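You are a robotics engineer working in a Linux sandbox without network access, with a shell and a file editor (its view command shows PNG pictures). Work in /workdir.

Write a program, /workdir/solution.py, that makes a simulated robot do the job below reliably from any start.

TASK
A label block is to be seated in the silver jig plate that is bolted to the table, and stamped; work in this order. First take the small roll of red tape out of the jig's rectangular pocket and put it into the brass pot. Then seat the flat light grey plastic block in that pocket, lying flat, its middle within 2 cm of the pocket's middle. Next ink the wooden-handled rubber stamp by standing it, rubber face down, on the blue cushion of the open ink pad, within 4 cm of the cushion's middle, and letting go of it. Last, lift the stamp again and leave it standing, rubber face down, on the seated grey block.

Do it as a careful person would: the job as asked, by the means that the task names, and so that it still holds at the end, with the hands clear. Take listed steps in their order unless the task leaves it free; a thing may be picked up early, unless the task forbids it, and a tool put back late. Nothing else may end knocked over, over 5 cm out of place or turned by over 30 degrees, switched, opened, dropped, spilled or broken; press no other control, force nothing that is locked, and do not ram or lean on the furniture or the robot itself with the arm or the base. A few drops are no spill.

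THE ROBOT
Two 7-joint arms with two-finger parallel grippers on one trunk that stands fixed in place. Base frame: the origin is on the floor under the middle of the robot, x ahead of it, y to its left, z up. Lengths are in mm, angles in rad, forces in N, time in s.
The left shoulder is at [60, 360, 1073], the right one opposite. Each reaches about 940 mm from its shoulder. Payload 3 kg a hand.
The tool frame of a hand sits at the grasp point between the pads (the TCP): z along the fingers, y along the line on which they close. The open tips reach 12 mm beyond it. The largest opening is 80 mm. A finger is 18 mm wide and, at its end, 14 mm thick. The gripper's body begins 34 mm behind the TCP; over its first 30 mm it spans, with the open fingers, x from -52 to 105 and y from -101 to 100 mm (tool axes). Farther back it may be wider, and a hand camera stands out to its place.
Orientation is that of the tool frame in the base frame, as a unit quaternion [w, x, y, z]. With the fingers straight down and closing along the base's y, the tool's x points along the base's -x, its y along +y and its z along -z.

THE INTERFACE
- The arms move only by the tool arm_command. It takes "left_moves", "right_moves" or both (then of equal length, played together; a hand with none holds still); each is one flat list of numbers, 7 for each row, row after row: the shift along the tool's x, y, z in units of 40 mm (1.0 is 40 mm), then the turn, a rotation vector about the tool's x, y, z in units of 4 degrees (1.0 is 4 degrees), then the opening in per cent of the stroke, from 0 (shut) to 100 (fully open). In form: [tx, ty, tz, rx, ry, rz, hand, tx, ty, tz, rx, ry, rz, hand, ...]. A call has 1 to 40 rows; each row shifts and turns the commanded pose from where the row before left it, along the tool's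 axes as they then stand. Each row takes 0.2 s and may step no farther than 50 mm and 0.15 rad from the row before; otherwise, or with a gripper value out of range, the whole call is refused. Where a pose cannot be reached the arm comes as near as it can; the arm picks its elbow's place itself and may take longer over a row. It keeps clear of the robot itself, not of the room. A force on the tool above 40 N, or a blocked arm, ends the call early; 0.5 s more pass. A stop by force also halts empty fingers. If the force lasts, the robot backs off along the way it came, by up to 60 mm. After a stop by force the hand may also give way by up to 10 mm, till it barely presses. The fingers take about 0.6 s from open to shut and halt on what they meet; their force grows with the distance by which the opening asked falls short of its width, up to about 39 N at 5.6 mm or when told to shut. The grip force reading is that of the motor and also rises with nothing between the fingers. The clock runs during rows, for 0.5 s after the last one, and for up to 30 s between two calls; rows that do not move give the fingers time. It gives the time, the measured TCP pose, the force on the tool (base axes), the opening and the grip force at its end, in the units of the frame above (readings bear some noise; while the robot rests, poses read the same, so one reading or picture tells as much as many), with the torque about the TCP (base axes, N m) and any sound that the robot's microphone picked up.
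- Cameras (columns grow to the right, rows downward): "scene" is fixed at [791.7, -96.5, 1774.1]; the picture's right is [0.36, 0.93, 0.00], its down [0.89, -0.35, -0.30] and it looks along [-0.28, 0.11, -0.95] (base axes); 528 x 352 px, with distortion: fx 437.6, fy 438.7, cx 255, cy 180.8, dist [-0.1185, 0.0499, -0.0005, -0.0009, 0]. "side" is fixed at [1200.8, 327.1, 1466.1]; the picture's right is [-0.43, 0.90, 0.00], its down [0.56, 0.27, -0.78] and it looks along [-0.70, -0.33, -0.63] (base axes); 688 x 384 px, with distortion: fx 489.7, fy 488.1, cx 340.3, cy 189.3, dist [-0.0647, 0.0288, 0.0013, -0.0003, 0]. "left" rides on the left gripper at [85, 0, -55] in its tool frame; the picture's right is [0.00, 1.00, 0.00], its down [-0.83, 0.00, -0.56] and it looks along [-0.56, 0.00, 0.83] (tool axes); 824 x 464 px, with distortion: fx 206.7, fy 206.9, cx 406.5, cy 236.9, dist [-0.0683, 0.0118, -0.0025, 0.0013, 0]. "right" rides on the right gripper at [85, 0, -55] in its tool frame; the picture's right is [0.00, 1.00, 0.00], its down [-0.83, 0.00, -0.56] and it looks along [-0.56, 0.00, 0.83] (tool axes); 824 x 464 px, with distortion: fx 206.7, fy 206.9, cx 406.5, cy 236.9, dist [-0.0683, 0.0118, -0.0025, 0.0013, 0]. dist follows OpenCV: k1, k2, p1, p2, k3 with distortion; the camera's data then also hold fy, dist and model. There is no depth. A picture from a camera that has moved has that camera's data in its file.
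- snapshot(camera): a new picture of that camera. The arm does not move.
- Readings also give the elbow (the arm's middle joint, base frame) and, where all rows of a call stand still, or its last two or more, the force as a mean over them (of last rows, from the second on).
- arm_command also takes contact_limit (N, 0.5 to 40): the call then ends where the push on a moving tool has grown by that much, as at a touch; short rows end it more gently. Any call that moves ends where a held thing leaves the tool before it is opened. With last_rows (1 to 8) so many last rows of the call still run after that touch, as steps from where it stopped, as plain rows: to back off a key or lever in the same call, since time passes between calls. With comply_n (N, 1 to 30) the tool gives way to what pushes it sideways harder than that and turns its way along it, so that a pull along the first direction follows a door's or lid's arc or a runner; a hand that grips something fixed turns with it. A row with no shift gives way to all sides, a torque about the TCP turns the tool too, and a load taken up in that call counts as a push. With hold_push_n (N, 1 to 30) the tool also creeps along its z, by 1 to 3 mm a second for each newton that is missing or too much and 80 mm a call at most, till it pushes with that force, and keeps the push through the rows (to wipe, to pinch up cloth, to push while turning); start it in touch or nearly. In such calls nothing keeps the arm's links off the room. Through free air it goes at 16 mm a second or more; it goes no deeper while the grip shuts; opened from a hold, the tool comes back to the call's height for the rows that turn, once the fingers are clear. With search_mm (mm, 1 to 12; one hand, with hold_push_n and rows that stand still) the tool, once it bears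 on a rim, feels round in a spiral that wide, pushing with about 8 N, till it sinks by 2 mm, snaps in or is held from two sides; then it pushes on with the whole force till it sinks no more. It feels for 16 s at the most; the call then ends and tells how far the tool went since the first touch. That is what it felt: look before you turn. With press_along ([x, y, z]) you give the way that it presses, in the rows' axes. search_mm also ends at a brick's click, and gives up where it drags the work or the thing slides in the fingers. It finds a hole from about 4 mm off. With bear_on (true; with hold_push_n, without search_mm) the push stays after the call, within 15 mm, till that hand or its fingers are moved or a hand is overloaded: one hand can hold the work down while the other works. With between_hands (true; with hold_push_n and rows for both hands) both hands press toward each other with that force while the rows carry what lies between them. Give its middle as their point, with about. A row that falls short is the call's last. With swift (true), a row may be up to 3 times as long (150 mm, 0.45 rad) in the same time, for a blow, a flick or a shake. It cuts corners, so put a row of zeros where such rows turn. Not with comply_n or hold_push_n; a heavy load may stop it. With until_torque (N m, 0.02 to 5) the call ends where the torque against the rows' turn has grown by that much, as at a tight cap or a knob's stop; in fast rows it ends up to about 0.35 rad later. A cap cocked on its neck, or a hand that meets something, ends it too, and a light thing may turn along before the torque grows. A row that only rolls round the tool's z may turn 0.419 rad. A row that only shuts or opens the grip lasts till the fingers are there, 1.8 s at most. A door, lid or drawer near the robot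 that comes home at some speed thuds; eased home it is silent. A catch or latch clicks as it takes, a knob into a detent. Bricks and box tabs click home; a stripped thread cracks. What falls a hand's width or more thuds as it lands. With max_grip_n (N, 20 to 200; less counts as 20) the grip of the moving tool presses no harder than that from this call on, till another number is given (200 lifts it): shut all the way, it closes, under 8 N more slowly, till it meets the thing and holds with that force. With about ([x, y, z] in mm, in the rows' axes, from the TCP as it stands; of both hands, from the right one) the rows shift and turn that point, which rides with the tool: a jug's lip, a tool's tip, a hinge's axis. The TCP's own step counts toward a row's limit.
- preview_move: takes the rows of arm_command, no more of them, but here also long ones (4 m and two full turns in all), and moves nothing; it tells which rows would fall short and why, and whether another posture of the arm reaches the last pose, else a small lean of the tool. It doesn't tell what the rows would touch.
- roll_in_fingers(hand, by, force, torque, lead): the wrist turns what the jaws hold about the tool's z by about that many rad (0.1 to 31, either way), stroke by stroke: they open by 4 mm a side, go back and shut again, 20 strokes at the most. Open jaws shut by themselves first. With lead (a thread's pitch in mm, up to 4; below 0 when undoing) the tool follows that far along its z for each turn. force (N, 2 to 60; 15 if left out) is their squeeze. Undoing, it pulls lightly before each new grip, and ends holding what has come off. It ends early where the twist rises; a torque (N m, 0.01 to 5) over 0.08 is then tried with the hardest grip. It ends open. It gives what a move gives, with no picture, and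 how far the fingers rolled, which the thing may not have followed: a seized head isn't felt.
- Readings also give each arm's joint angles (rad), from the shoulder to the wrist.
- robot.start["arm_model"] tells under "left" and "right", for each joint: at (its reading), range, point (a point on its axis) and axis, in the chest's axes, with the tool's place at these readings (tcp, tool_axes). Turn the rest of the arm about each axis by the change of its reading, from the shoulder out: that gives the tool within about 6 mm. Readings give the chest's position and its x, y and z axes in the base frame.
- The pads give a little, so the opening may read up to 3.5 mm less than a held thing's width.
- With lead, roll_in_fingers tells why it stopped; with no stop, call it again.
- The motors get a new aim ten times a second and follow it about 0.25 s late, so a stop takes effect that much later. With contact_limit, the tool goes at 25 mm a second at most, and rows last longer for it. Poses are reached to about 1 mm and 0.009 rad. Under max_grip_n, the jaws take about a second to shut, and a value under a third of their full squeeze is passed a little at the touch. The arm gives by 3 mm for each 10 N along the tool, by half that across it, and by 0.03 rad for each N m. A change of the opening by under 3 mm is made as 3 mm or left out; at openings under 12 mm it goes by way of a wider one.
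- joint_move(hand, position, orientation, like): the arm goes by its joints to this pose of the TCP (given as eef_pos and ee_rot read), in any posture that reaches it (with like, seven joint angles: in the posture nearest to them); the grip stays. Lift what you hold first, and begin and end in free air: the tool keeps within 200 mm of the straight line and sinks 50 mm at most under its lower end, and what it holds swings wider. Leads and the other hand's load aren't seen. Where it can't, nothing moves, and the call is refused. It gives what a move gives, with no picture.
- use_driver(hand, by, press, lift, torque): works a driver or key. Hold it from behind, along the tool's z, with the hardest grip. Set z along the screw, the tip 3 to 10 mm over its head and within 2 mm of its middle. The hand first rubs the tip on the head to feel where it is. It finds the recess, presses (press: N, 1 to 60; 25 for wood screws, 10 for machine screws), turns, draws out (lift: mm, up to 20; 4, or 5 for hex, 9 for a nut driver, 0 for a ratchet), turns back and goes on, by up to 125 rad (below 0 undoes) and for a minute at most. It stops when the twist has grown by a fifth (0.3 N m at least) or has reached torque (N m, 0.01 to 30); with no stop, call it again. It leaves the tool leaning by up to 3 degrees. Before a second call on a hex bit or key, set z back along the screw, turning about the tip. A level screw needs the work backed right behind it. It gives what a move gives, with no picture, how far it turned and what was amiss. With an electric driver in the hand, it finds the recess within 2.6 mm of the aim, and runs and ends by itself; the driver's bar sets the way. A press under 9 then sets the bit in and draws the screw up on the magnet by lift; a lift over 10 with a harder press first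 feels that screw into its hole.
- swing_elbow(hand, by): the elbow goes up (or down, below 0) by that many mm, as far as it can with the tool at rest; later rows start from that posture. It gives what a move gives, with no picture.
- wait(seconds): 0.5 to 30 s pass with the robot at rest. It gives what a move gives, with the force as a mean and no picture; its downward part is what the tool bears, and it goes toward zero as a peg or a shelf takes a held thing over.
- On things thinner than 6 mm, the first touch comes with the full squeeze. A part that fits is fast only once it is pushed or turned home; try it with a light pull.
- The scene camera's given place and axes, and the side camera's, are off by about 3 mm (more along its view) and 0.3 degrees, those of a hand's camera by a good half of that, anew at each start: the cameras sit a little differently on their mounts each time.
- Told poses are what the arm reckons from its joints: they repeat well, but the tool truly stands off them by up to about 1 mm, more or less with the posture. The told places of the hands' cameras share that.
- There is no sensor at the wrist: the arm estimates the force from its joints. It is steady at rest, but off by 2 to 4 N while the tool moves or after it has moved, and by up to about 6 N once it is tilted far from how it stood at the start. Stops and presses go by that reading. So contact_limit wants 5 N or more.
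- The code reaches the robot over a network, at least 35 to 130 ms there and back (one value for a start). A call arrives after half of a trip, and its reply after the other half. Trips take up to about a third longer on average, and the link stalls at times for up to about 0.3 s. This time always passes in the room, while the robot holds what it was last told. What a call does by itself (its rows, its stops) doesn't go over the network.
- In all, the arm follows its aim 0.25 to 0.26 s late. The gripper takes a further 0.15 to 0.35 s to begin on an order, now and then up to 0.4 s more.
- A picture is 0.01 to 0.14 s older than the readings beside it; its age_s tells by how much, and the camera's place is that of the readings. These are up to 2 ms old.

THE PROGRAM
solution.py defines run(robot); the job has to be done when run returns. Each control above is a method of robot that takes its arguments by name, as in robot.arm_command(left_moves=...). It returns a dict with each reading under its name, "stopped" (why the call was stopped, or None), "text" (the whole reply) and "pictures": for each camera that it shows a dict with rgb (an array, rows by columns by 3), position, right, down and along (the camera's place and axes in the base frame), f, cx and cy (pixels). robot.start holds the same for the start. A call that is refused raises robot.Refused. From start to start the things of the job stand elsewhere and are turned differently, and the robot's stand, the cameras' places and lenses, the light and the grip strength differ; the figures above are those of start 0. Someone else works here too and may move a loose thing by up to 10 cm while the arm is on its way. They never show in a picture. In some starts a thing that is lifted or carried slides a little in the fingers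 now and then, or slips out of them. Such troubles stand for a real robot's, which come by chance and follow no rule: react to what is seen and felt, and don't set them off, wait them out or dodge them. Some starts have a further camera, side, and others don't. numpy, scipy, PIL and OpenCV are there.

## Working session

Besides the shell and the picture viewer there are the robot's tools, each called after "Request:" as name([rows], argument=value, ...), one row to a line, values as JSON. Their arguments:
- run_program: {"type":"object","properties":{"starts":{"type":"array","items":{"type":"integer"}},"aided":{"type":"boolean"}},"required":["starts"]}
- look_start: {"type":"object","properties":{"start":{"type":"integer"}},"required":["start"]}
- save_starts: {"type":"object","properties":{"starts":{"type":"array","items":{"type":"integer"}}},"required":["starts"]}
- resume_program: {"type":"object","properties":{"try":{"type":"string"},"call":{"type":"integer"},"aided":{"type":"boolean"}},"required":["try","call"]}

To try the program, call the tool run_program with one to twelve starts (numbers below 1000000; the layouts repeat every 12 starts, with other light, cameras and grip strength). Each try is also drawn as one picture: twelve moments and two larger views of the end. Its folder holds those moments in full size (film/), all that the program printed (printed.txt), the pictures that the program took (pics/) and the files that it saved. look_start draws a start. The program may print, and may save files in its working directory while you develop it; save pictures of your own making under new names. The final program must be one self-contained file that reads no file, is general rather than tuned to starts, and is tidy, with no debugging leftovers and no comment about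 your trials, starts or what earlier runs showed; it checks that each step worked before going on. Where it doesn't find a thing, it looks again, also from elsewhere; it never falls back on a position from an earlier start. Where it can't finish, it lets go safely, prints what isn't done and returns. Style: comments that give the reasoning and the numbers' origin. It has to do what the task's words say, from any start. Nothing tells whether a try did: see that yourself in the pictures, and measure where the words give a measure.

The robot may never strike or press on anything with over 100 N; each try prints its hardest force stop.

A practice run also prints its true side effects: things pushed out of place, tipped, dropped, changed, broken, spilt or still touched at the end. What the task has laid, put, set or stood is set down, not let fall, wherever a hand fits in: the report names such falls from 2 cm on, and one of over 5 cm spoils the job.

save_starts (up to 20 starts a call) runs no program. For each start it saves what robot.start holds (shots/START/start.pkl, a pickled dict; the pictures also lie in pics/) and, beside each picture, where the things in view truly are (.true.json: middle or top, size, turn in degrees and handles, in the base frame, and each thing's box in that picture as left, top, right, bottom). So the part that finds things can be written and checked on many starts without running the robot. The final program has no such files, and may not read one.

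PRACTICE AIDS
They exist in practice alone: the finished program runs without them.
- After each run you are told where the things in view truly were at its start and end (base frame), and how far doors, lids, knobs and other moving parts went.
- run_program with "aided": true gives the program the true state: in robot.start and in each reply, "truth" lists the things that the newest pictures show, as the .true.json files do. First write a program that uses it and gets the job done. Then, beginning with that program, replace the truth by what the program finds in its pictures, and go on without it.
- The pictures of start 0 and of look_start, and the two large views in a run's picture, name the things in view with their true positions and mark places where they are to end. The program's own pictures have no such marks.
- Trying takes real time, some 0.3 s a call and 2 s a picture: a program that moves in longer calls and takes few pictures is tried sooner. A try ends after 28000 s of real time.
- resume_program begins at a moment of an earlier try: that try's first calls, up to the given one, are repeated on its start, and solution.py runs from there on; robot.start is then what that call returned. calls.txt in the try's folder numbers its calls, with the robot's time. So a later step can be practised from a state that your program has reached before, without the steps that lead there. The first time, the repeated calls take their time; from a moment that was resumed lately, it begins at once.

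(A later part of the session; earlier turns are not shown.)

View /tmp/m_scene.png

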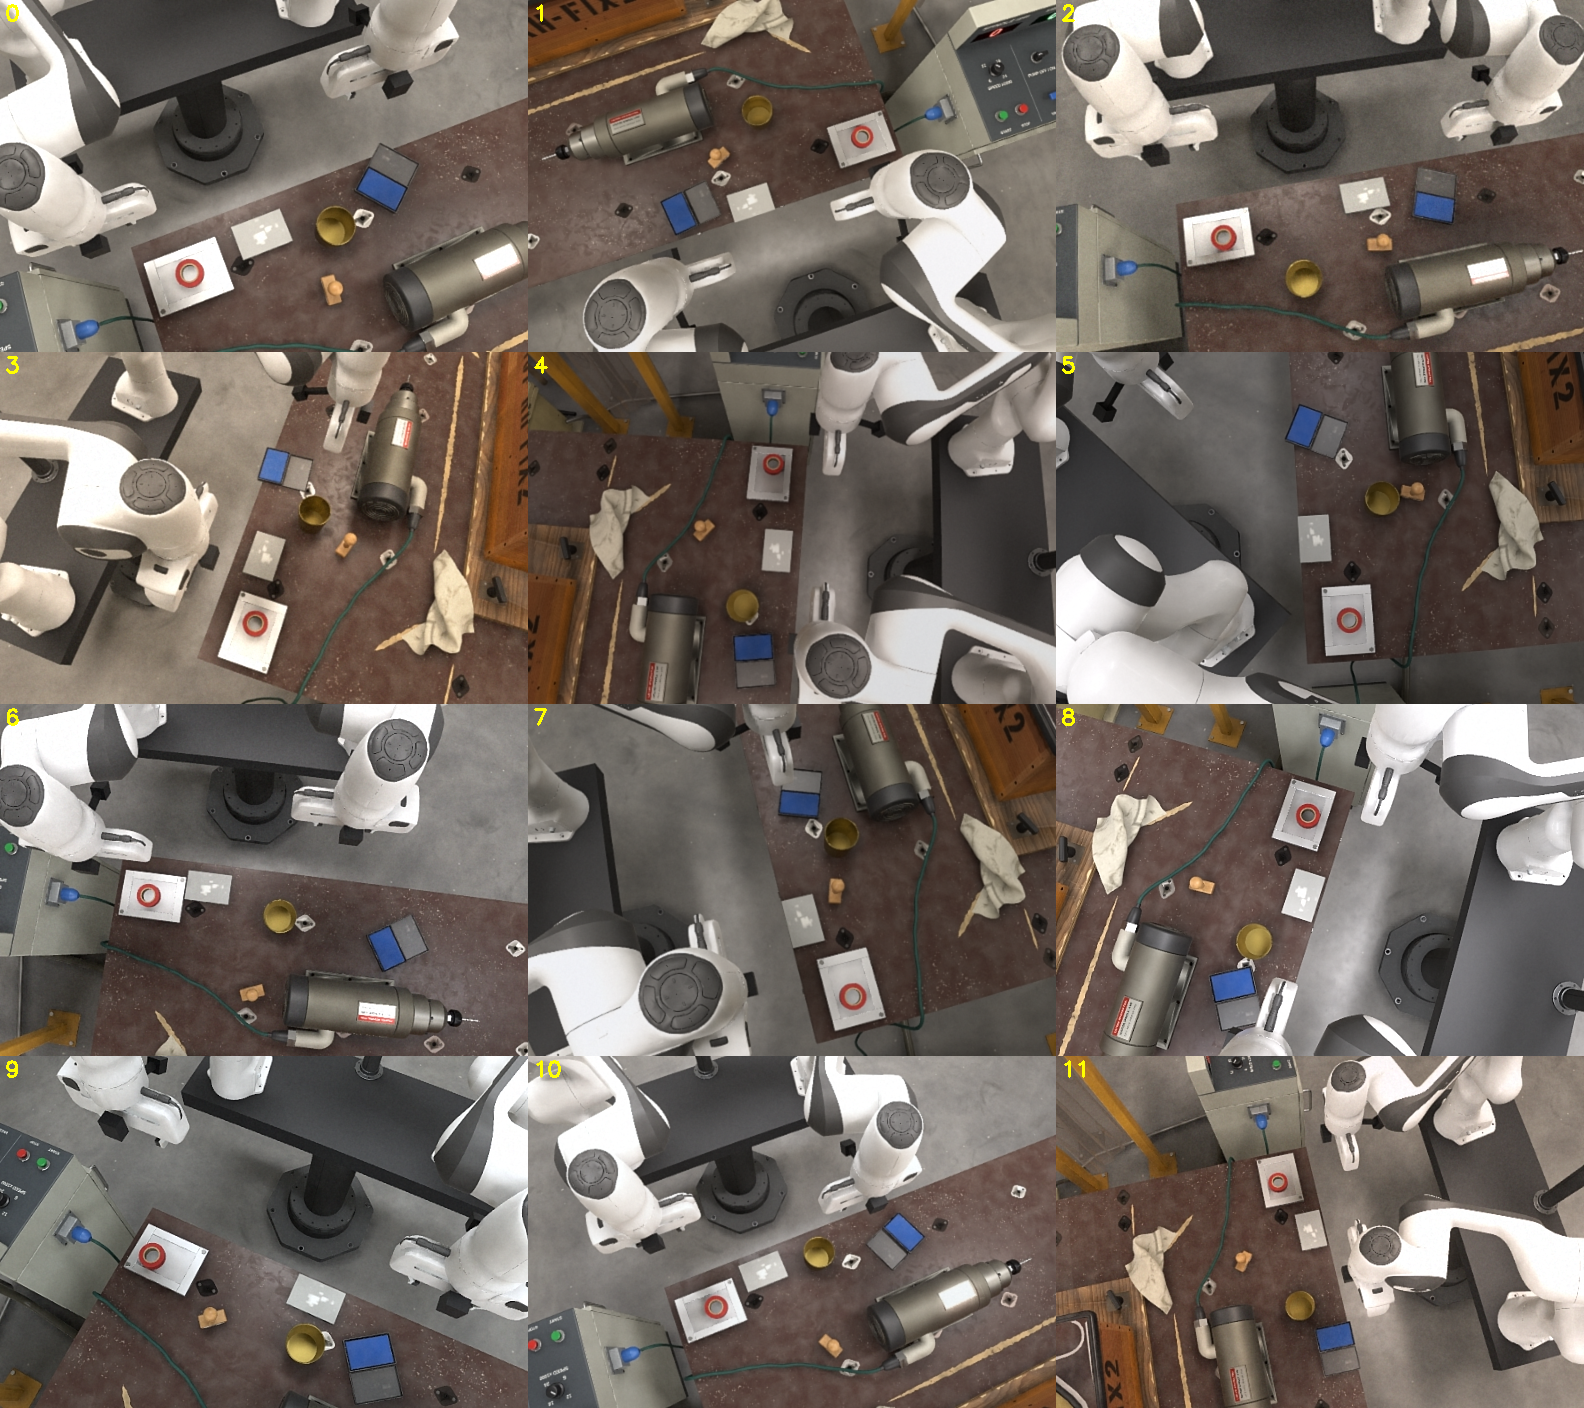

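View /tmp/m_right.png

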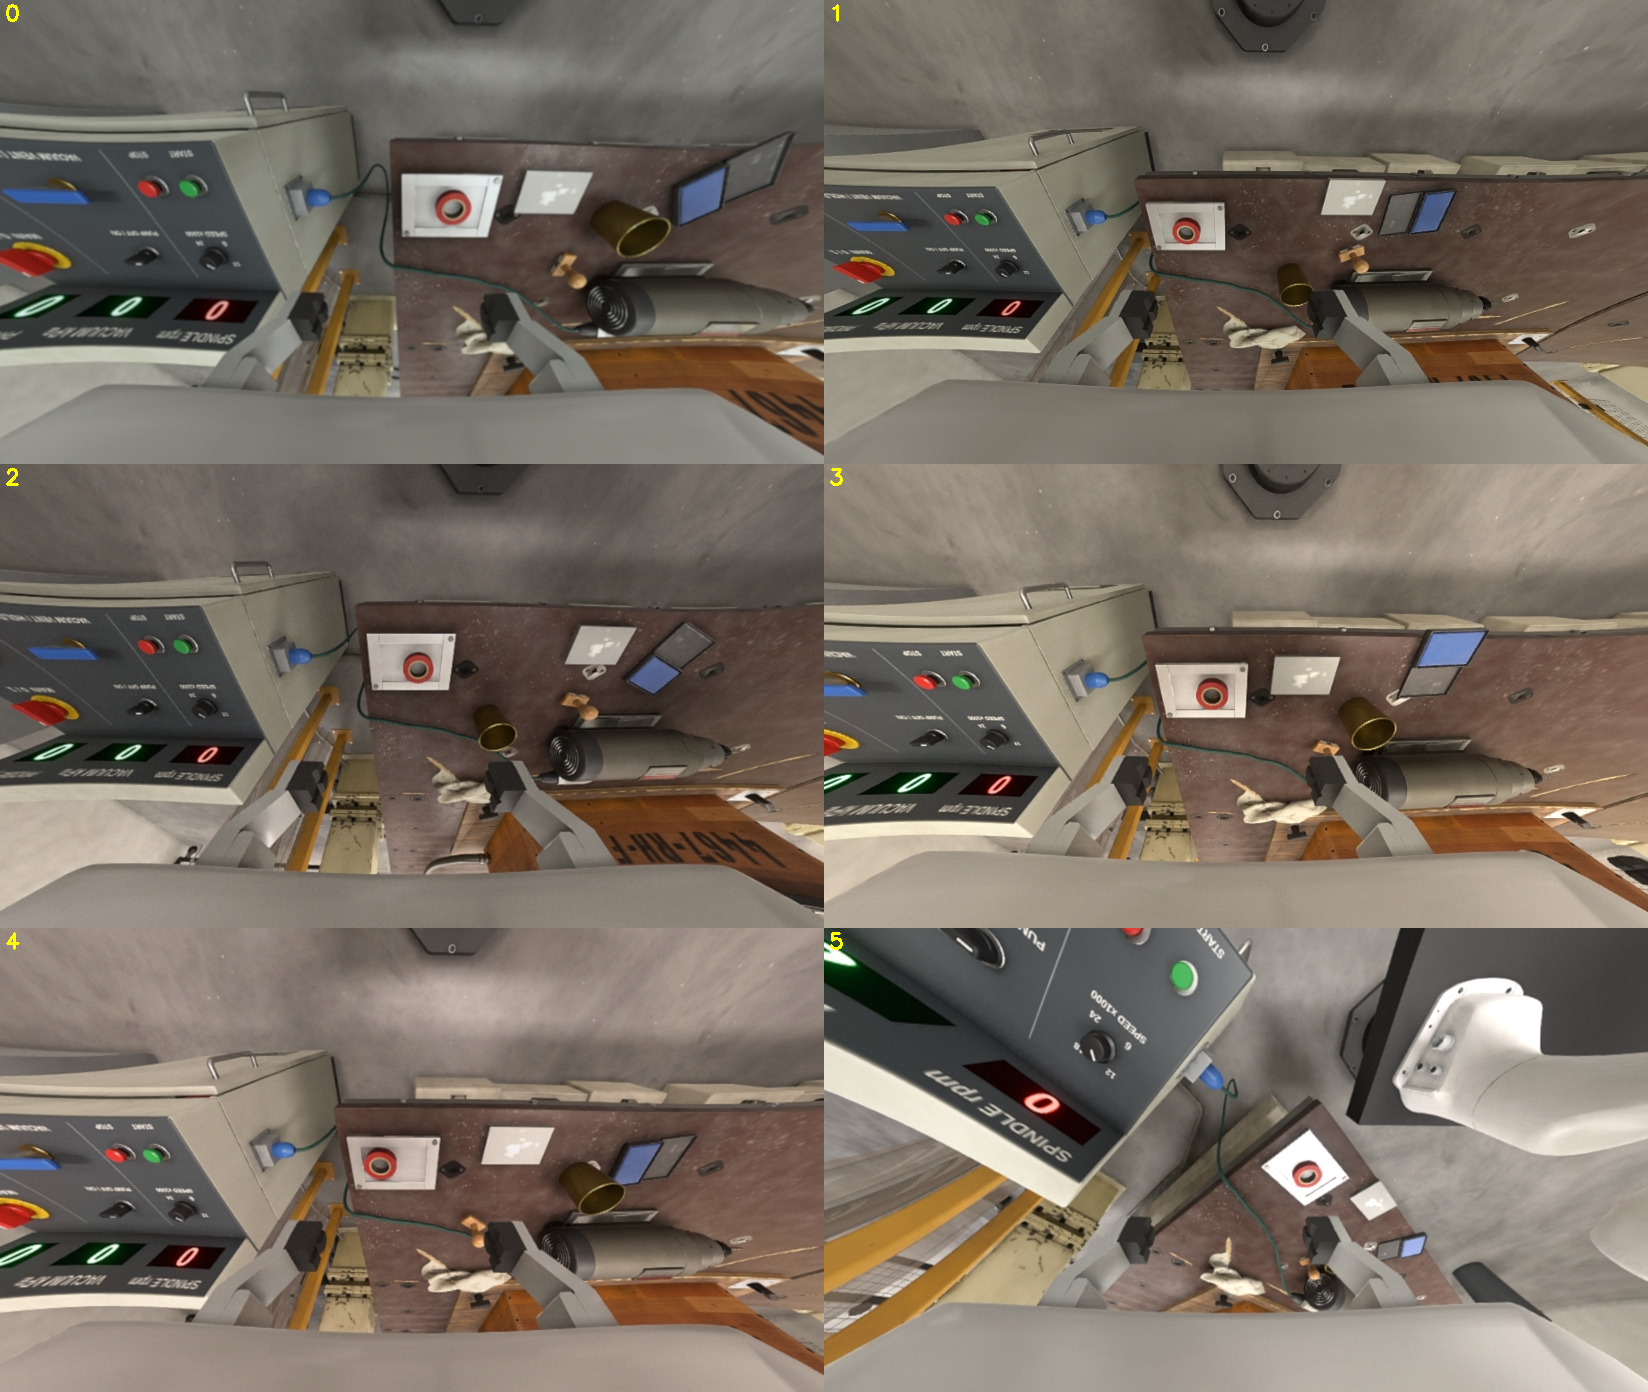

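```bash
cd /workdir; mkdir -p dev; cat > dev/base.py <<'E'
import numpy as np, cv2, pickle, time
from scipy.spatial.transform import Rotation as Rot
np.set_printoptions(precision=1, suppress=True, linewidth=200)
def down(yaw):
    # tool y along (−sin yaw, cos yaw); yaw 0: tool x = -X
    return Rot.from_euler('z', yaw, degrees=True).as_matrix() @ np.diag([-1.,1,-1])
def rot(axis, deg):
    axis=np.array(axis,float); return Rot.from_rotvec(axis/np.linalg.norm(axis)*np.radians(deg)).as_matrix()
class Arm:
    def __init__(s, robot, hand):
        s.robot=robot; s.hand=hand; s.r=robot.start; s.open=min(100,s.r[hand+'_finger_gap']/0.8)
    @property
    def p(s): return np.array(s.r[s.hand+'_eef_pos'])
    @property
    def R(s):
        q=s.r[s.hand+'_ee_rot']; return Rot.from_quat([q[1],q[2],q[3],q[0]]).as_matrix()
    def rows(s, way, step=40, turn=0.12, opening=None):
        if opening is not None: s.open=opening
        p,R=s.p,s.R; rows=[]
        for p1,R1 in way:
            p1=p if p1 is None else np.array(p1,float); R1=R if R1 is None else R1
            rv=Rot.from_matrix(R.T@R1).as_rotvec()
            n=max(1,int(np.ceil(max(np.linalg.norm(p1-p)/step,np.linalg.norm(rv)/turn))))
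            d=(p1-p)/n
            for i in range(n):
                rows.append(list(R.T@d/40)+list(np.degrees(rv/n)/4)+[s.open])
                R=R@Rot.from_rotvec(rv/n).as_matrix()
            p=p1
        return rows
    def send(s, rows, **kw):
        for i in range(0,len(rows),40):
            s.r=s.robot.arm_command(**{s.hand+'_moves':[float(x) for r in rows[i:i+40] for x in r]},**kw)
            if s.r['stopped']: break
        s.show()
        return s.r
    def show(s,tag=''):
        h=s.hand;r=s.r
        print(tag,h,'t',r['time_s'],'p',s.p,'z',np.round(s.R[:,2],3).tolist(),'F',r[h+'_force'],'T',r[h+'_ft_torque'],'gap',r[h+'_finger_gap'],'gf',r[h+'_grasp_force'],'stop',r['stopped'])
    def go(s,p=None,R=None,opening=None,step=40,turn=0.12,**kw):
        return s.send(s.rows([(p,R)],step,turn,opening),**kw)
    def grip(s,opening,n=1,**kw):
        s.open=opening
        return s.send([[0]*6+[opening]]*n,**kw)
def truth(r,name,key='centre'):
    for t in r['truth']:
        if t['name']==name and key in t: return t
E
cat > dev/p1.py <<'E'
def run(robot):
    a=Arm(robot,'right'); l=Arm(robot,'left')
    print(robot.start['truth'])
    r=a.go([660,-200,900],down(0)); print(r['text']); print(list(r['pictures']), list(r))
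    r=robot.snapshot(camera='right'); print(r['text'],list(r['pictures']), list(r))
    a.go([660,-200,840],down(0)); robot.snapshot(camera='right')
    a.go([590,-200,825],down(0)); robot.snapshot(camera='right')
    a.go([590,-200,900],down(0))
    a.go([630,-14,900],down(0)); robot.snapshot(camera='right')
    a.go([630,-14,830],down(0)); robot.snapshot(camera='right'); robot.snapshot(camera='side')
    a.go([630,-14,930],down(0))
    l.go([450,400,1137])
    a.go([682,135,930],down(0)); robot.snapshot(camera='right')
    a.go([760,83,930],down(0)); robot.snapshot(camera='right')
    a.go([560,-100,1000],down(90))
    l.go([500,200,1050],down(-90))
    l.go([560,60,1050],down(-90)); robot.snapshot(camera='left')
    a.go([560,-100,1000],down(0));robot.snapshot(camera='left');robot.snapshot(camera='side')
E
cat dev/base.py dev/p1.py > solution.py
```

```text
(no output)
```

Request:
run_program(starts=[0], aided=true)

```text
start 0: the program ran to its end; ended at 27 s after 25 calls; force stops 0; side effects: none; picture: runs/002_start0/film.png
truly, at the start (base frame, mm): insulating tape middle [656.0, -194.0, 799.0], turned 28.0 degrees; brass oil pot middle [682.0, 135.0, 820.0], turned 138.0 degrees; plastic test coupon middle [630.0, -14.0, 786.0], turned -90.0 degrees; pocket of the coupon jig top [660.0, -200.0, 790.0], turned -90.0 degrees; rubber stamp middle [802.0, 83.0, 819.0], turned -7.0 degrees; ink pad top [635.0, 288.0, 794.0], turned 38.0 degrees; green start button middle [590.0, -585.0, 873.0], slid to -0.0 (shut 0.0, open 5.0); ink pad middle [612.0, 317.0, 788.0], turned 38.0 degrees; speed dial middle [720.0, -620.0, 874.0], turned to 90.0 degrees (shut 0.0, open 270.0); red stop button middle [590.0, -650.0, 873.0], slid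 to -0.0 (shut 0.0, open 5.0); spindle plug middle [680.0, -484.0, 700.0], turned 180.0 degrees
truly, at the end (base frame, mm): insulating tape middle [656.0, -194.0, 799.0], turned 28.0 degrees; brass oil pot middle [682.0, 135.0, 820.0], turned 138.0 degrees; plastic test coupon middle [630.0, -14.0, 786.0], turned -90.0 degrees; pocket of the coupon jig top [660.0, -200.0, 790.0], turned -90.0 degrees; rubber stamp middle [802.0, 83.0, 819.0], turned -7.0 degrees; ink pad top [635.0, 288.0, 794.0], turned 38.0 degrees; ink pad middle [612.0, 317.0, 788.0], turned 38.0 degrees
truly, parts that move: green start button slides from 0 (shut) to 5 (open) mm: -0 at the start, -0 to -0 on the way, -0 at the end; speed dial turns from 0 (shut) to 270 (open) degrees: 90 at the start, 90 to 90 on the way, 90 at the end; red stop button slides from 0 (shut) to 5 (open) mm: -0 at the start, -0 to -0 on the way, -0 at the end
: [0.03, -0.36, 0.02]
right_finger_gap: 80.0
right_grasp_force: 0.2
right_joint angles: [0.152, 0.436, 0.117, 1.939, -0.072, 0.773, 0.309]
right_elbow: [263.9, -319.2, 1325.0]
right joints allow a turn about the tool's z of: [2.443, -4.538]
chest position: [-0.1, -0.0, 1073.1]
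chest axes: [[1.0, 0.0, 0.0002], [0.0, 1.0, 0.0], [-0.0002, 0.0, 1.0]]
[] ['stopped', 'text', 'time_s', 'left_eef_pos', 'left_ee_rot', 'left_force', 'left_ft_torque', 'left_finger_gap', 'left_grasp_force', 'left_joint angles', 'left_elbow', 'right_eef_pos', 'right_ee_rot', 'right_force', 'right_ft_torque', 'right_finger_gap', 'right_grasp_force', 'right_joint angles', 'right_elbow', "right joints allow a turn about the tool's z of", 'chest position', 'chest axes', 'truth', 'pictures']
taken ['right'] ['stopped', 'text', 'taken', 'truth', 'pictures']
 right t 2.9 p [ 660.4 -200.5  841.4] z [0.002, 0.0, -1.0] F [-0.6, -0.8, 0.3] T [0.17, -0.07, -0.09] gap 80.0 gf 0.2 stop None
 right t 3.9 p [ 589.7 -200.4  824.1] z [0.006, 0.0, -1.0] F [1.2, 0.9, -0.3] T [-0.04, 0.05, -0.05] gap 80.0 gf 0.1 stop None
 right t 5.0 p [ 590.3 -199.5  900.2] z [-0.004, 0.006, -1.0] F [0.3, -0.1, 1.2] T [0.01, -0.16, -0.1] gap 80.0 gf 0.1 stop None
 right t 6.6 p [630.5 -14.5 898.7] z [-0.002, -0.006, -1.0] F [-2.4, -0.5, 1.7] T [-0.04, -0.35, -0.28] gap 80.0 gf 0.1 stop None
 right t 7.8 p [629.7 -12.9 830.2] z [-0.0, -0.004, -1.0] F [0.8, 0.5, 1.3] T [-0.08, 0.01, -0.13] gap 80.0 gf 0.1 stop None
 right t 9.1 p [630.3 -14.9 929.7] z [0.002, 0.006, -1.0] F [-0.1, -0.1, -1.0] T [0.05, -0.13, -0.01] gap 80.0 gf 0.0 stop None
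 left t 11.4 p [ 450.5  399.9 1136.8] z [0.0, 0.0, -1.0] F [0.2, 0.0, 0.1] T [-0.08, -0.01, 0.01] gap 80.0 gf 0.1 stop None
 right t 12.9 p [681.3 134.7 931. ] z [-0.002, 0.002, -1.0] F [0.6, -1.8, -0.1] T [0.1, -0.16, -0.23] gap 80.0 gf 0.1 stop None
 right t 14.0 p [708.  116.5 930.2] z [-0.002, 0.004, -1.0] F [0.4, 0.9, 0.8] T [-0.12, -0.11, -0.08] gap 80.0 gf 0.1 stop None
 right t 17.8 p [ 559.2  -99.5 1000.7] z [-0.001, -0.004, -1.0] F [0.9, 2.1, 1.3] T [-0.18, 0.02, -0.17] gap 80.0 gf 0.1 stop None
 left t 22.0 p [ 499.9  201.2 1050. ] z [0.001, 0.001, -1.0] F [-0.8, -0.2, 1.0] T [0.01, -0.07, 0.03] gap 80.0 gf 0.0 stop None
 left t 23.3 p [ 559.2   59.6 1049.9] z [-0.001, 0.004, -1.0] F [0.0, 0.2, 2.4] T [-0.07, -0.01, 0.07] gap 80.0 gf 0.0 stop None
 right t 26.8 p [ 560.  -100.1 1000.3] z [0.008, -0.0, -1.0] F [-0.6, 0.3, -0.7] T [0.05, -0.05, -0.04] gap 80.0 gf 0.1 stop None
```

```bash
cd /workdir; ls -R runs/002_start0 | head -60; cat runs/002_start0/calls.txt | cut -c1-200; head -c 4500 runs/002_start0/printed.txt | tail -c 2800
```

```text
runs/002_start0:
calls.txt
film
film.png
pics
printed.txt
solution.py

runs/002_start0/film:
00_0s.png
01_0s.png
02_7s.png
03_7s.png
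04_7s.png
05_13s.png
06_13s.png
07_22s.png
08_22s.png
09_22s.png
10_27s.png
11_27s.png

runs/002_start0/pics:
000_left.json
000_left.png
000_right.json
000_right.png
000_scene.json
000_scene.png
000_side.json
000_side.png
002_right.json
002_right.png
004_right.json
004_right.png
006_right.json
006_right.png
010_right.json
010_right.png
012_right.json
012_right.png
013_side.json
013_side.png
018_right.json
018_right.png
020_right.json
020_right.png
025_left.json
025_left.png
027_left.json
027_left.png
028_side.json
028_side.png
1 1.8 s arm_command
2 1.9 s snapshot
3 2.9 s arm_command
4 2.9 s snapshot
5 3.9 s arm_command
6 4.0 s snapshot
7 5.0 s arm_command
8 6.6 s arm_command
9 6.6 s snapshot
10 7.8 s arm_command
11 7.8 s snapshot
12 7.9 s snapshot
13 9.1 s arm_command
14 11.4 s arm_command
15 12.9 s arm_command
16 12.9 s snapshot
17 14.0 s arm_command
18 14.1 s snapshot
19 17.8 s arm_command
20 22.0 s arm_command
21 23.3 s arm_command
22 23.4 s snapshot
23 26.8 s arm_command
24 26.9 s snapshot
25 26.9 s snapshot
899.4] z [-0.002, -0.002, -1.0] F [-1.2, -1.0, 1.2] T [0.03, -0.36, 0.02] gap 80.0 gf 0.2 stop None
time_s: 1.8
left_eef_pos: [521.7, 224.1, 1137.2]
left_ee_rot: [0.001, 0.0, 1.0, 0.0]
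left_force: [1.0, 0.1, 0.3]
left_ft_torque: [-0.02, 0.04, 0.01]
left_finger_gap: 80.0
left_grasp_force: 0.0
left_joint angles: [0.154, -0.243, 0.12, 2.166, 0.03, 1.216, 0.26]
left_elbow: [62.0, 350.0, 1399.0]
right_eef_pos: [660.0, -199.4, 899.4]
right_ee_rot: [-0.001, 0.0, 1.0, -0.001]
right_force: [-1.2, -1.0, 1.2]
right_ft_torque: [0.03, -0.36, 0.02]
right_finger_gap: 80.0
right_grasp_force: 0.2
right_joint angles: [0.152, 0.436, 0.117, 1.939, -0.072, 0.773, 0.309]
right_elbow: [263.9, -319.2, 1325.0]
right joints allow a turn about the tool's z of: [2.443, -4.538]
chest position: [-0.1, -0.0, 1073.1]
chest axes: [[1.0, 0.0, 0.0002], [0.0, 1.0, 0.0], [-0.0002, 0.0, 1.0]]
[] ['stopped', 'text', 'time_s', 'left_eef_pos', 'left_ee_rot', 'left_force', 'left_ft_torque', 'left_finger_gap', 'left_grasp_force', 'left_joint angles', 'left_elbow', 'right_eef_pos', 'right_ee_rot', 'right_force', 'right_ft_torque', 'right_finger_gap', 'right_grasp_force', 'right_joint angles', 'right_elbow', "right joints allow a turn about the tool's z of", 'chest position', 'chest axes', 'truth', 'pictures']
taken ['right'] ['stopped', 'text', 'taken', 'truth', 'pictures']
 right t 2.9 p [ 660.4 -200.5  841.4] z [0.002, 0.0, -1.0] F [-0.6, -0.8, 0.3] T [0.17, -0.07, -0.09] gap 80.0 gf 0.2 stop None
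 right t 3.9 p [ 589.7 -200.4  824.1] z [0.006, 0.0, -1.0] F [1.2, 0.9, -0.3] T [-0.04, 0.05, -0.05] gap 80.0 gf 0.1 stop None
 right t 5.0 p [ 590.3 -199.5  900.2] z [-0.004, 0.006, -1.0] F [0.3, -0.1, 1.2] T [0.01, -0.16, -0.1] gap 80.0 gf 0.1 stop None
 right t 6.6 p [630.5 -14.5 898.7] z [-0.002, -0.006, -1.0] F [-2.4, -0.5, 1.7] T [-0.04, -0.35, -0.28] gap 80.0 gf 0.1 stop None
 right t 7.8 p [629.7 -12.9 830.2] z [-0.0, -0.004, -1.0] F [0.8, 0.5, 1.3] T [-0.08, 0.01, -0.13] gap 80.0 gf 0.1 stop None
 right t 9.1 p [630.3 -14.9 929.7] z [0.002, 0.006, -1.0] F [-0.1, -0.1, -1.0] T [0.05, -0.13, -0.01] gap 80.0 gf 0.0 stop None
 left t 11.4 p [ 450.5  399.9 1136.8] z [0.0, 0.0, -1.0] F [0.2, 0.0, 0.1] T [-0.08, -0.01, 0.01] gap 80.0 gf 0.1 stop None
 right t 12.9 p [681.3 134.7 931. ] z [-0.002, 0.002, -1.0] F [0.6, -1.8, -0.1] T [0.1, -0.16, -0.23] gap 80.0 gf 0.1 stop None
 right t 14.0 p [708.  116.5 930.2] z [-0.002, 0.004, -1.0] F [0.4, 0.9, 0.8] T [-0.12, -0.11, -0.08] gap 80.0 gf 0.1 stop None
 right t 17.8 p [ 559.2  -99.5 1000.7] z [-0.001, -0.004, -1.0] F [0.9, 2.1, 1.3] T [-0.18, 0.02, -0.17] gap 80.0 gf 0.1 stop None
 left t 22.0 p [ 499.9  201.2 1050. ] z [0.001, 0.001, -1.0] F [-0.8, -0.2, 1.0] T [0.01, -0.07, 0.03] gap 80.0 gf 0.0 stop None
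 left t 23.3 p [ 559.2   59.6 1049.9] z 
```

View /workdir/runs/002_start0/film.png

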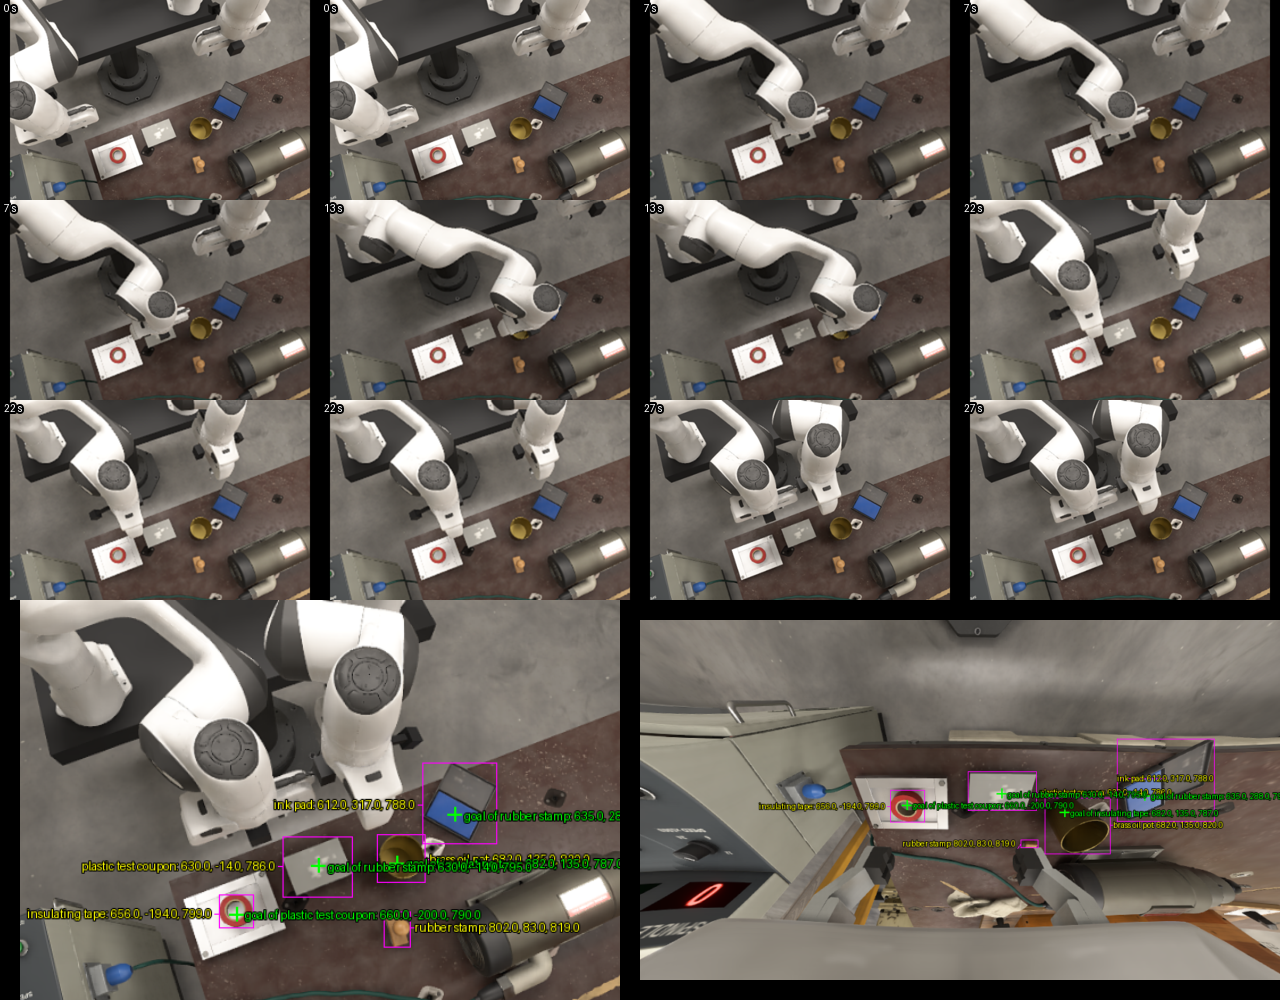

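```bash
cd /workdir; cat > grid.py <<'E'
import sys,cv2,numpy as np
# grid.py out ncols scale files...
out,n,sc=sys.argv[1],int(sys.argv[2]),float(sys.argv[3])
ims=[]
for f in sys.argv[4:]:
    crop=None
    if ':' in f: f,crop=f.split(':'); crop=[int(x) for x in crop.split(',')]
    im=cv2.imread(f)
    if crop: im=im[crop[1]:crop[3],crop[0]:crop[2]]
    im=cv2.resize(im,None,fx=sc,fy=sc,interpolation=cv2.INTER_CUBIC if sc>1 else cv2.INTER_AREA)
    cv2.putText(im,f.split('/')[-1][:-4],(3,14),0,0.5,(0,255,255),1)
    ims.append(im)
H=max(i.shape[0] for i in ims);W=max(i.shape[1] for i in ims)
ims=[cv2.copyMakeBorder(i,0,H-i.shape[0],0,W-i.shape[1],cv2.BORDER_CONSTANT) for i in ims]
while len(ims)%n: ims.append(ims[0]*0)
cv2.imwrite(out,np.vstack([np.hstack(ims[i:i+n]) for i in range(0,len(ims),n)]))
E
P=runs/002_start0/pics; python3 grid.py /tmp/g.png 2 1 $P/002_right.png $P/004_right.png $P/006_right.png $P/010_right.png $P/012_right.png $P/018_right.png $P/020_right.png $P/027_left.png;  python3 grid.py /tmp/h.png 2 3 $P/013_side.png:150,100,420,300 $P/028_side.png:150,50,420,280
```

```text
(no output)
```

View /tmp/g.png

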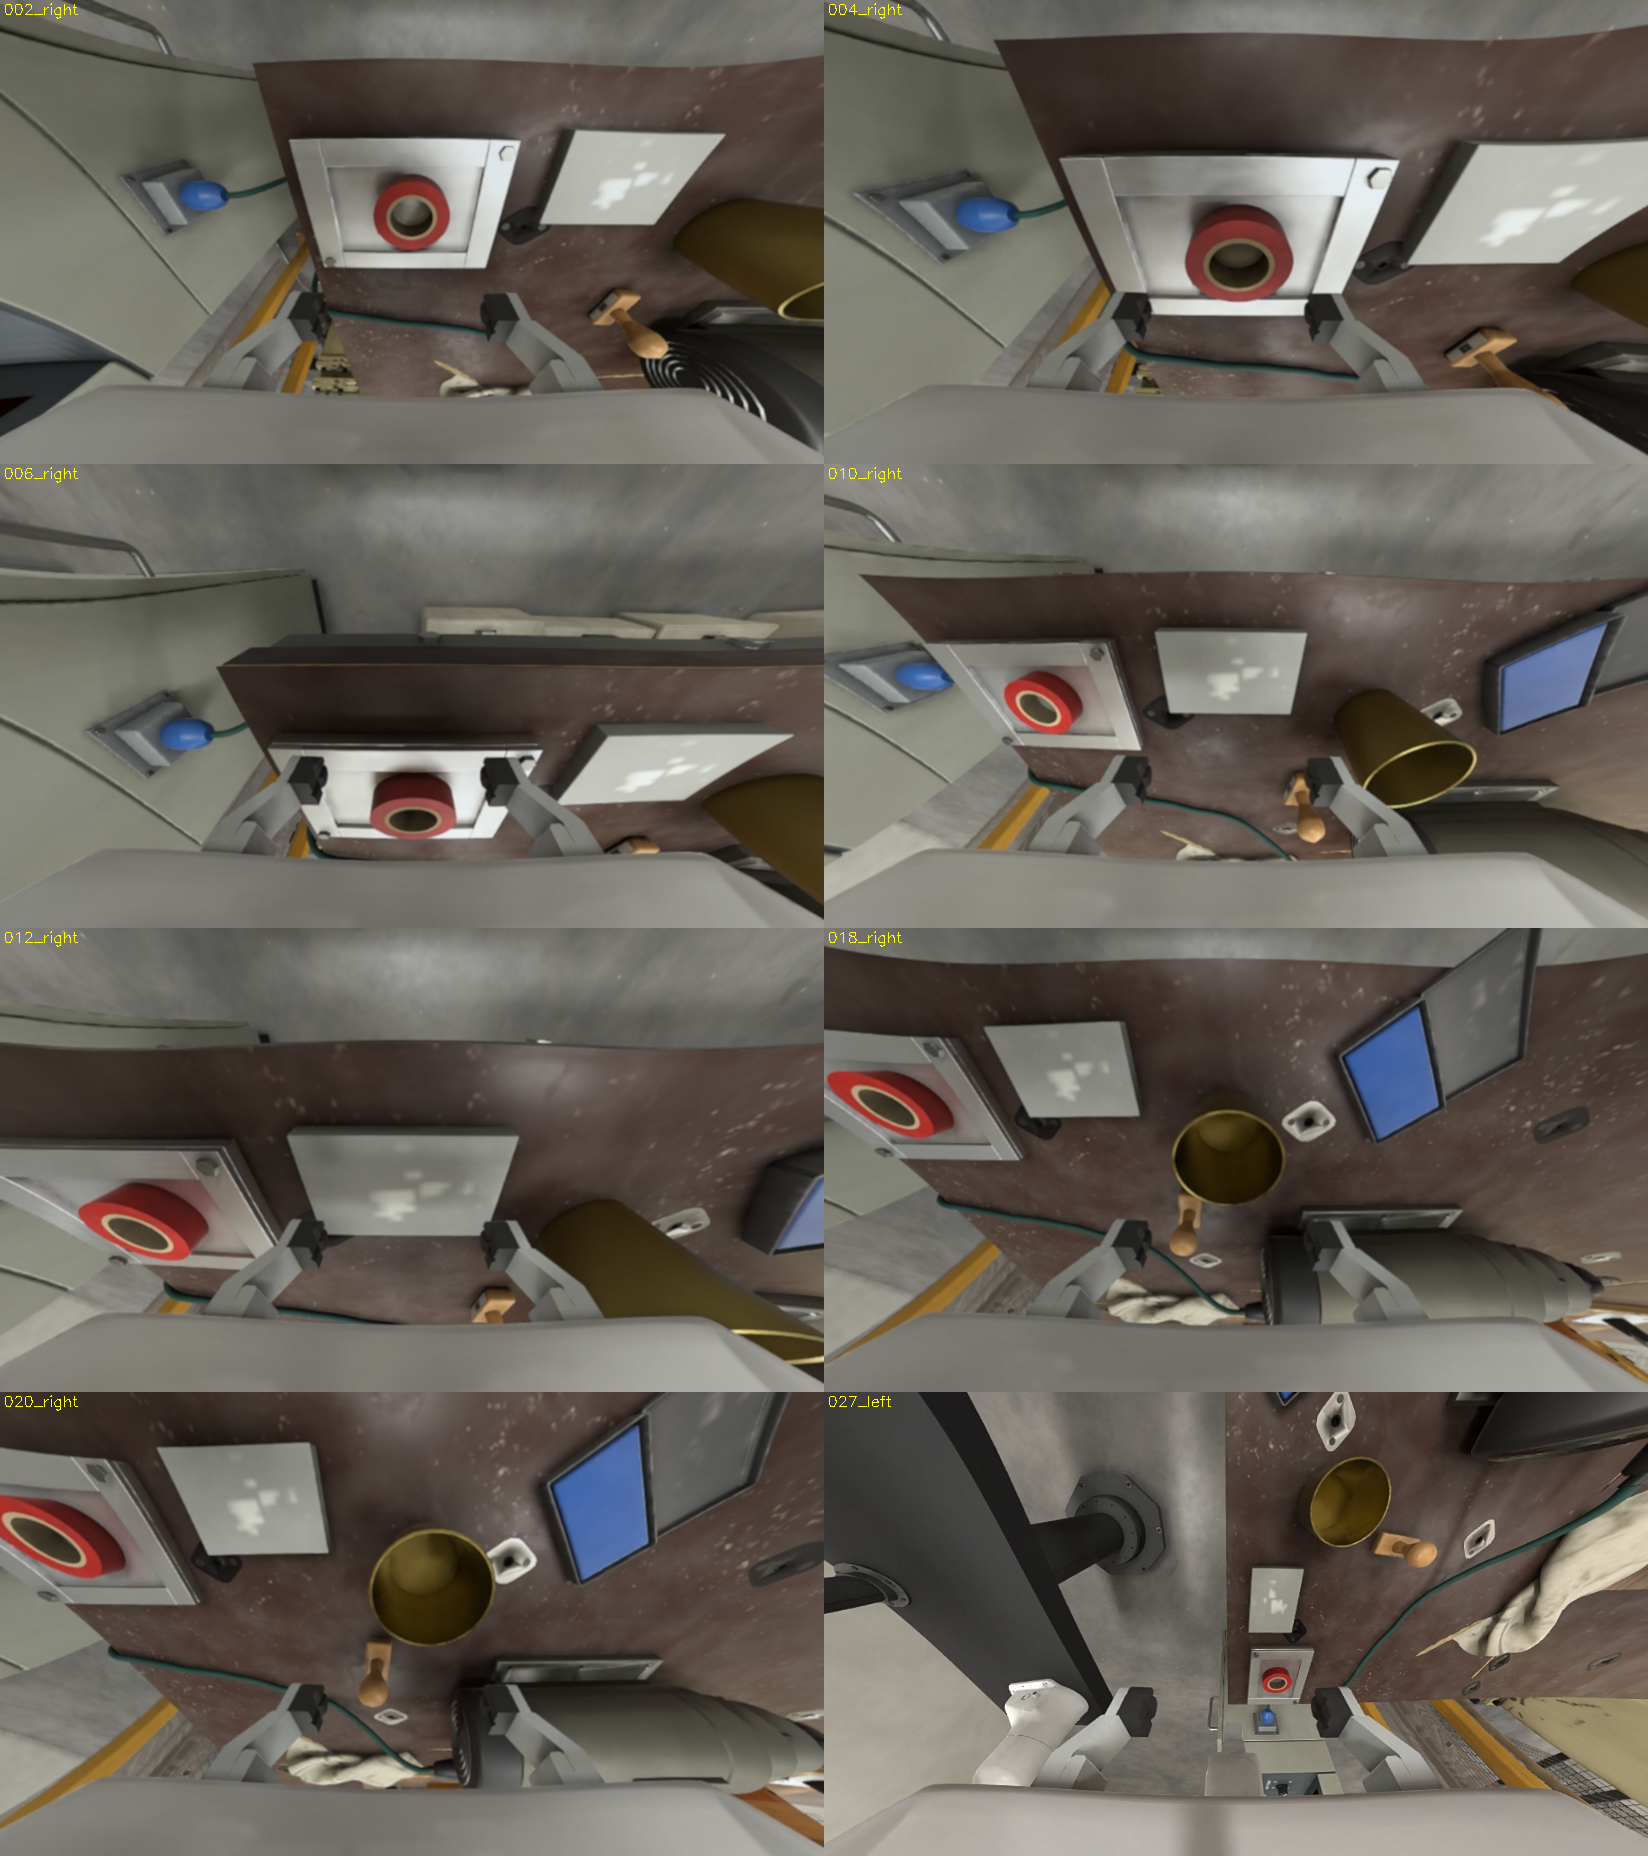

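View /tmp/h.png

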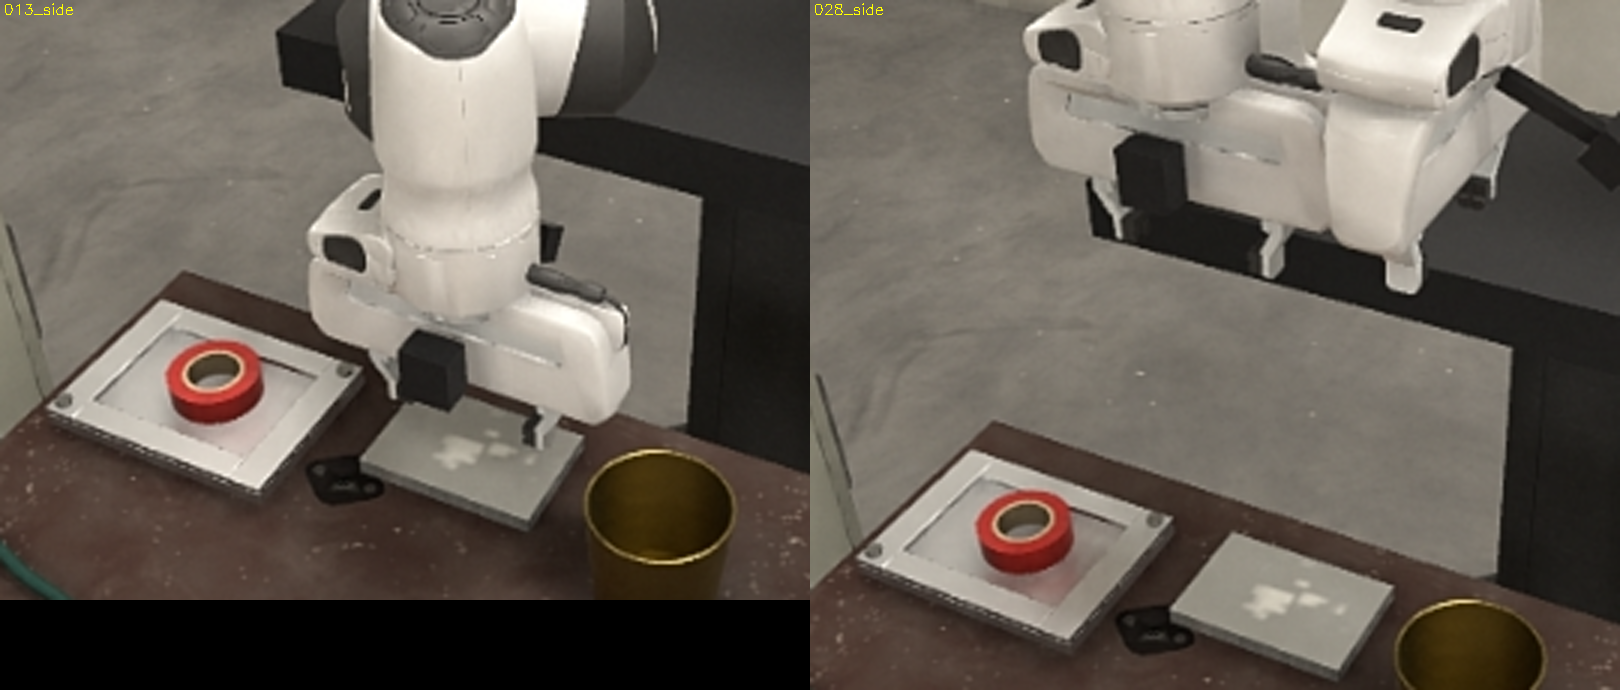

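```bash
cd /workdir; cat > geo.py <<'E'
import json,cv2,numpy as np
np.set_printoptions(precision=1, suppress=True, linewidth=200)
def load(f):
    c=json.load(open(f[:-4]+'.json')); c={k:(np.array(v) if isinstance(v,list) else v) for k,v in c.items()}
    c['rgb']=cv2.imread(f)[:,:,::-1].copy(); return c
def proj(c,P):
    P=np.asarray(P,float)-c['position']
    z=P@c['along']; x=P@c['right']/z; y=P@c['down']/z
    k1,k2,p1,p2,k3=c['dist']; r2=x*x+y*y; g=1+k1*r2+k2*r2*r2+k3*r2**3
    return np.stack([c['f']*(x*g+2*p1*x*y+p2*(r2+2*x*x))+c['cx'],c['fy']*(y*g+p1*(r2+2*y*y)+2*p2*x*y)+c['cy']],-1)
def ray(c,uv):
    K=np.array([[c['f'],0,c['cx']],[0,c['fy'],c['cy']],[0,0,1]])
    n=cv2.undistortPointsIter(np.array(uv,float).reshape(-1,1,2),K,np.array(c['dist'],float),None,None,(3,50,1e-9)).reshape(-1,2)
    return n[:,:1]*c['right']+n[:,1:]*c['down']+c['along']
def onz(c,uv,z):
    d=ray(c,uv); return c['position']+d*((z-c['position'][2])/d[:,2:])
def ortho(c,x0,x1,y0,y1,z,res):
    X,Y=np.meshgrid(np.arange(x0,x1,res),np.arange(y0,y1,res),indexing='ij')
    uv=proj(c,np.stack([X,Y,X*0+z],-1)).astype(np.float32)
    return cv2.remap(c['rgb'],uv[...,0],uv[...,1],cv2.INTER_CUBIC)
def gridded(c,x0,x1,y0,y1,z,res,g=10):
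    im=ortho(c,x0,x1,y0,y1,z,res)[:,:,::-1].copy()
    for x in range(int(np.ceil(x0/g))*g,int(x1),g):
        r=int((x-x0)/res); cv2.putText(im,str(x),(0,r),0,0.35,(0,255,255),1)
        for y in range(int(np.ceil(y0/g))*g,int(y1),g):
            cv2.circle(im,(int((y-y0)/res),r),1,(0,255,0),-1)
    for y in range(int(np.ceil(y0/g))*g,int(y1),2*g): cv2.putText(im,str(y),(int((y-y0)/res),10),0,0.35,(0,255,255),1)
    return im
E
python3 - <<'E'
from geo import *
P='runs/002_start0/pics/'
a=gridded(load(P+'002_right.png'),550,740,-310,-90,794,0.27)
b=gridded(load(P+'002_right.png'),550,740,-310,-90,809,0.27)
c=gridded(load(P+'020_right.png'),590,780,20,240,860,0.27)
d=gridded(load(P+'010_right.png'),550,740,-110,110,792,0.27)
cv2.imwrite('/tmp/g.png',np.vstack([np.hstack([a,b]),np.hstack([c,d])]))
E
```

```text
(no output)
```

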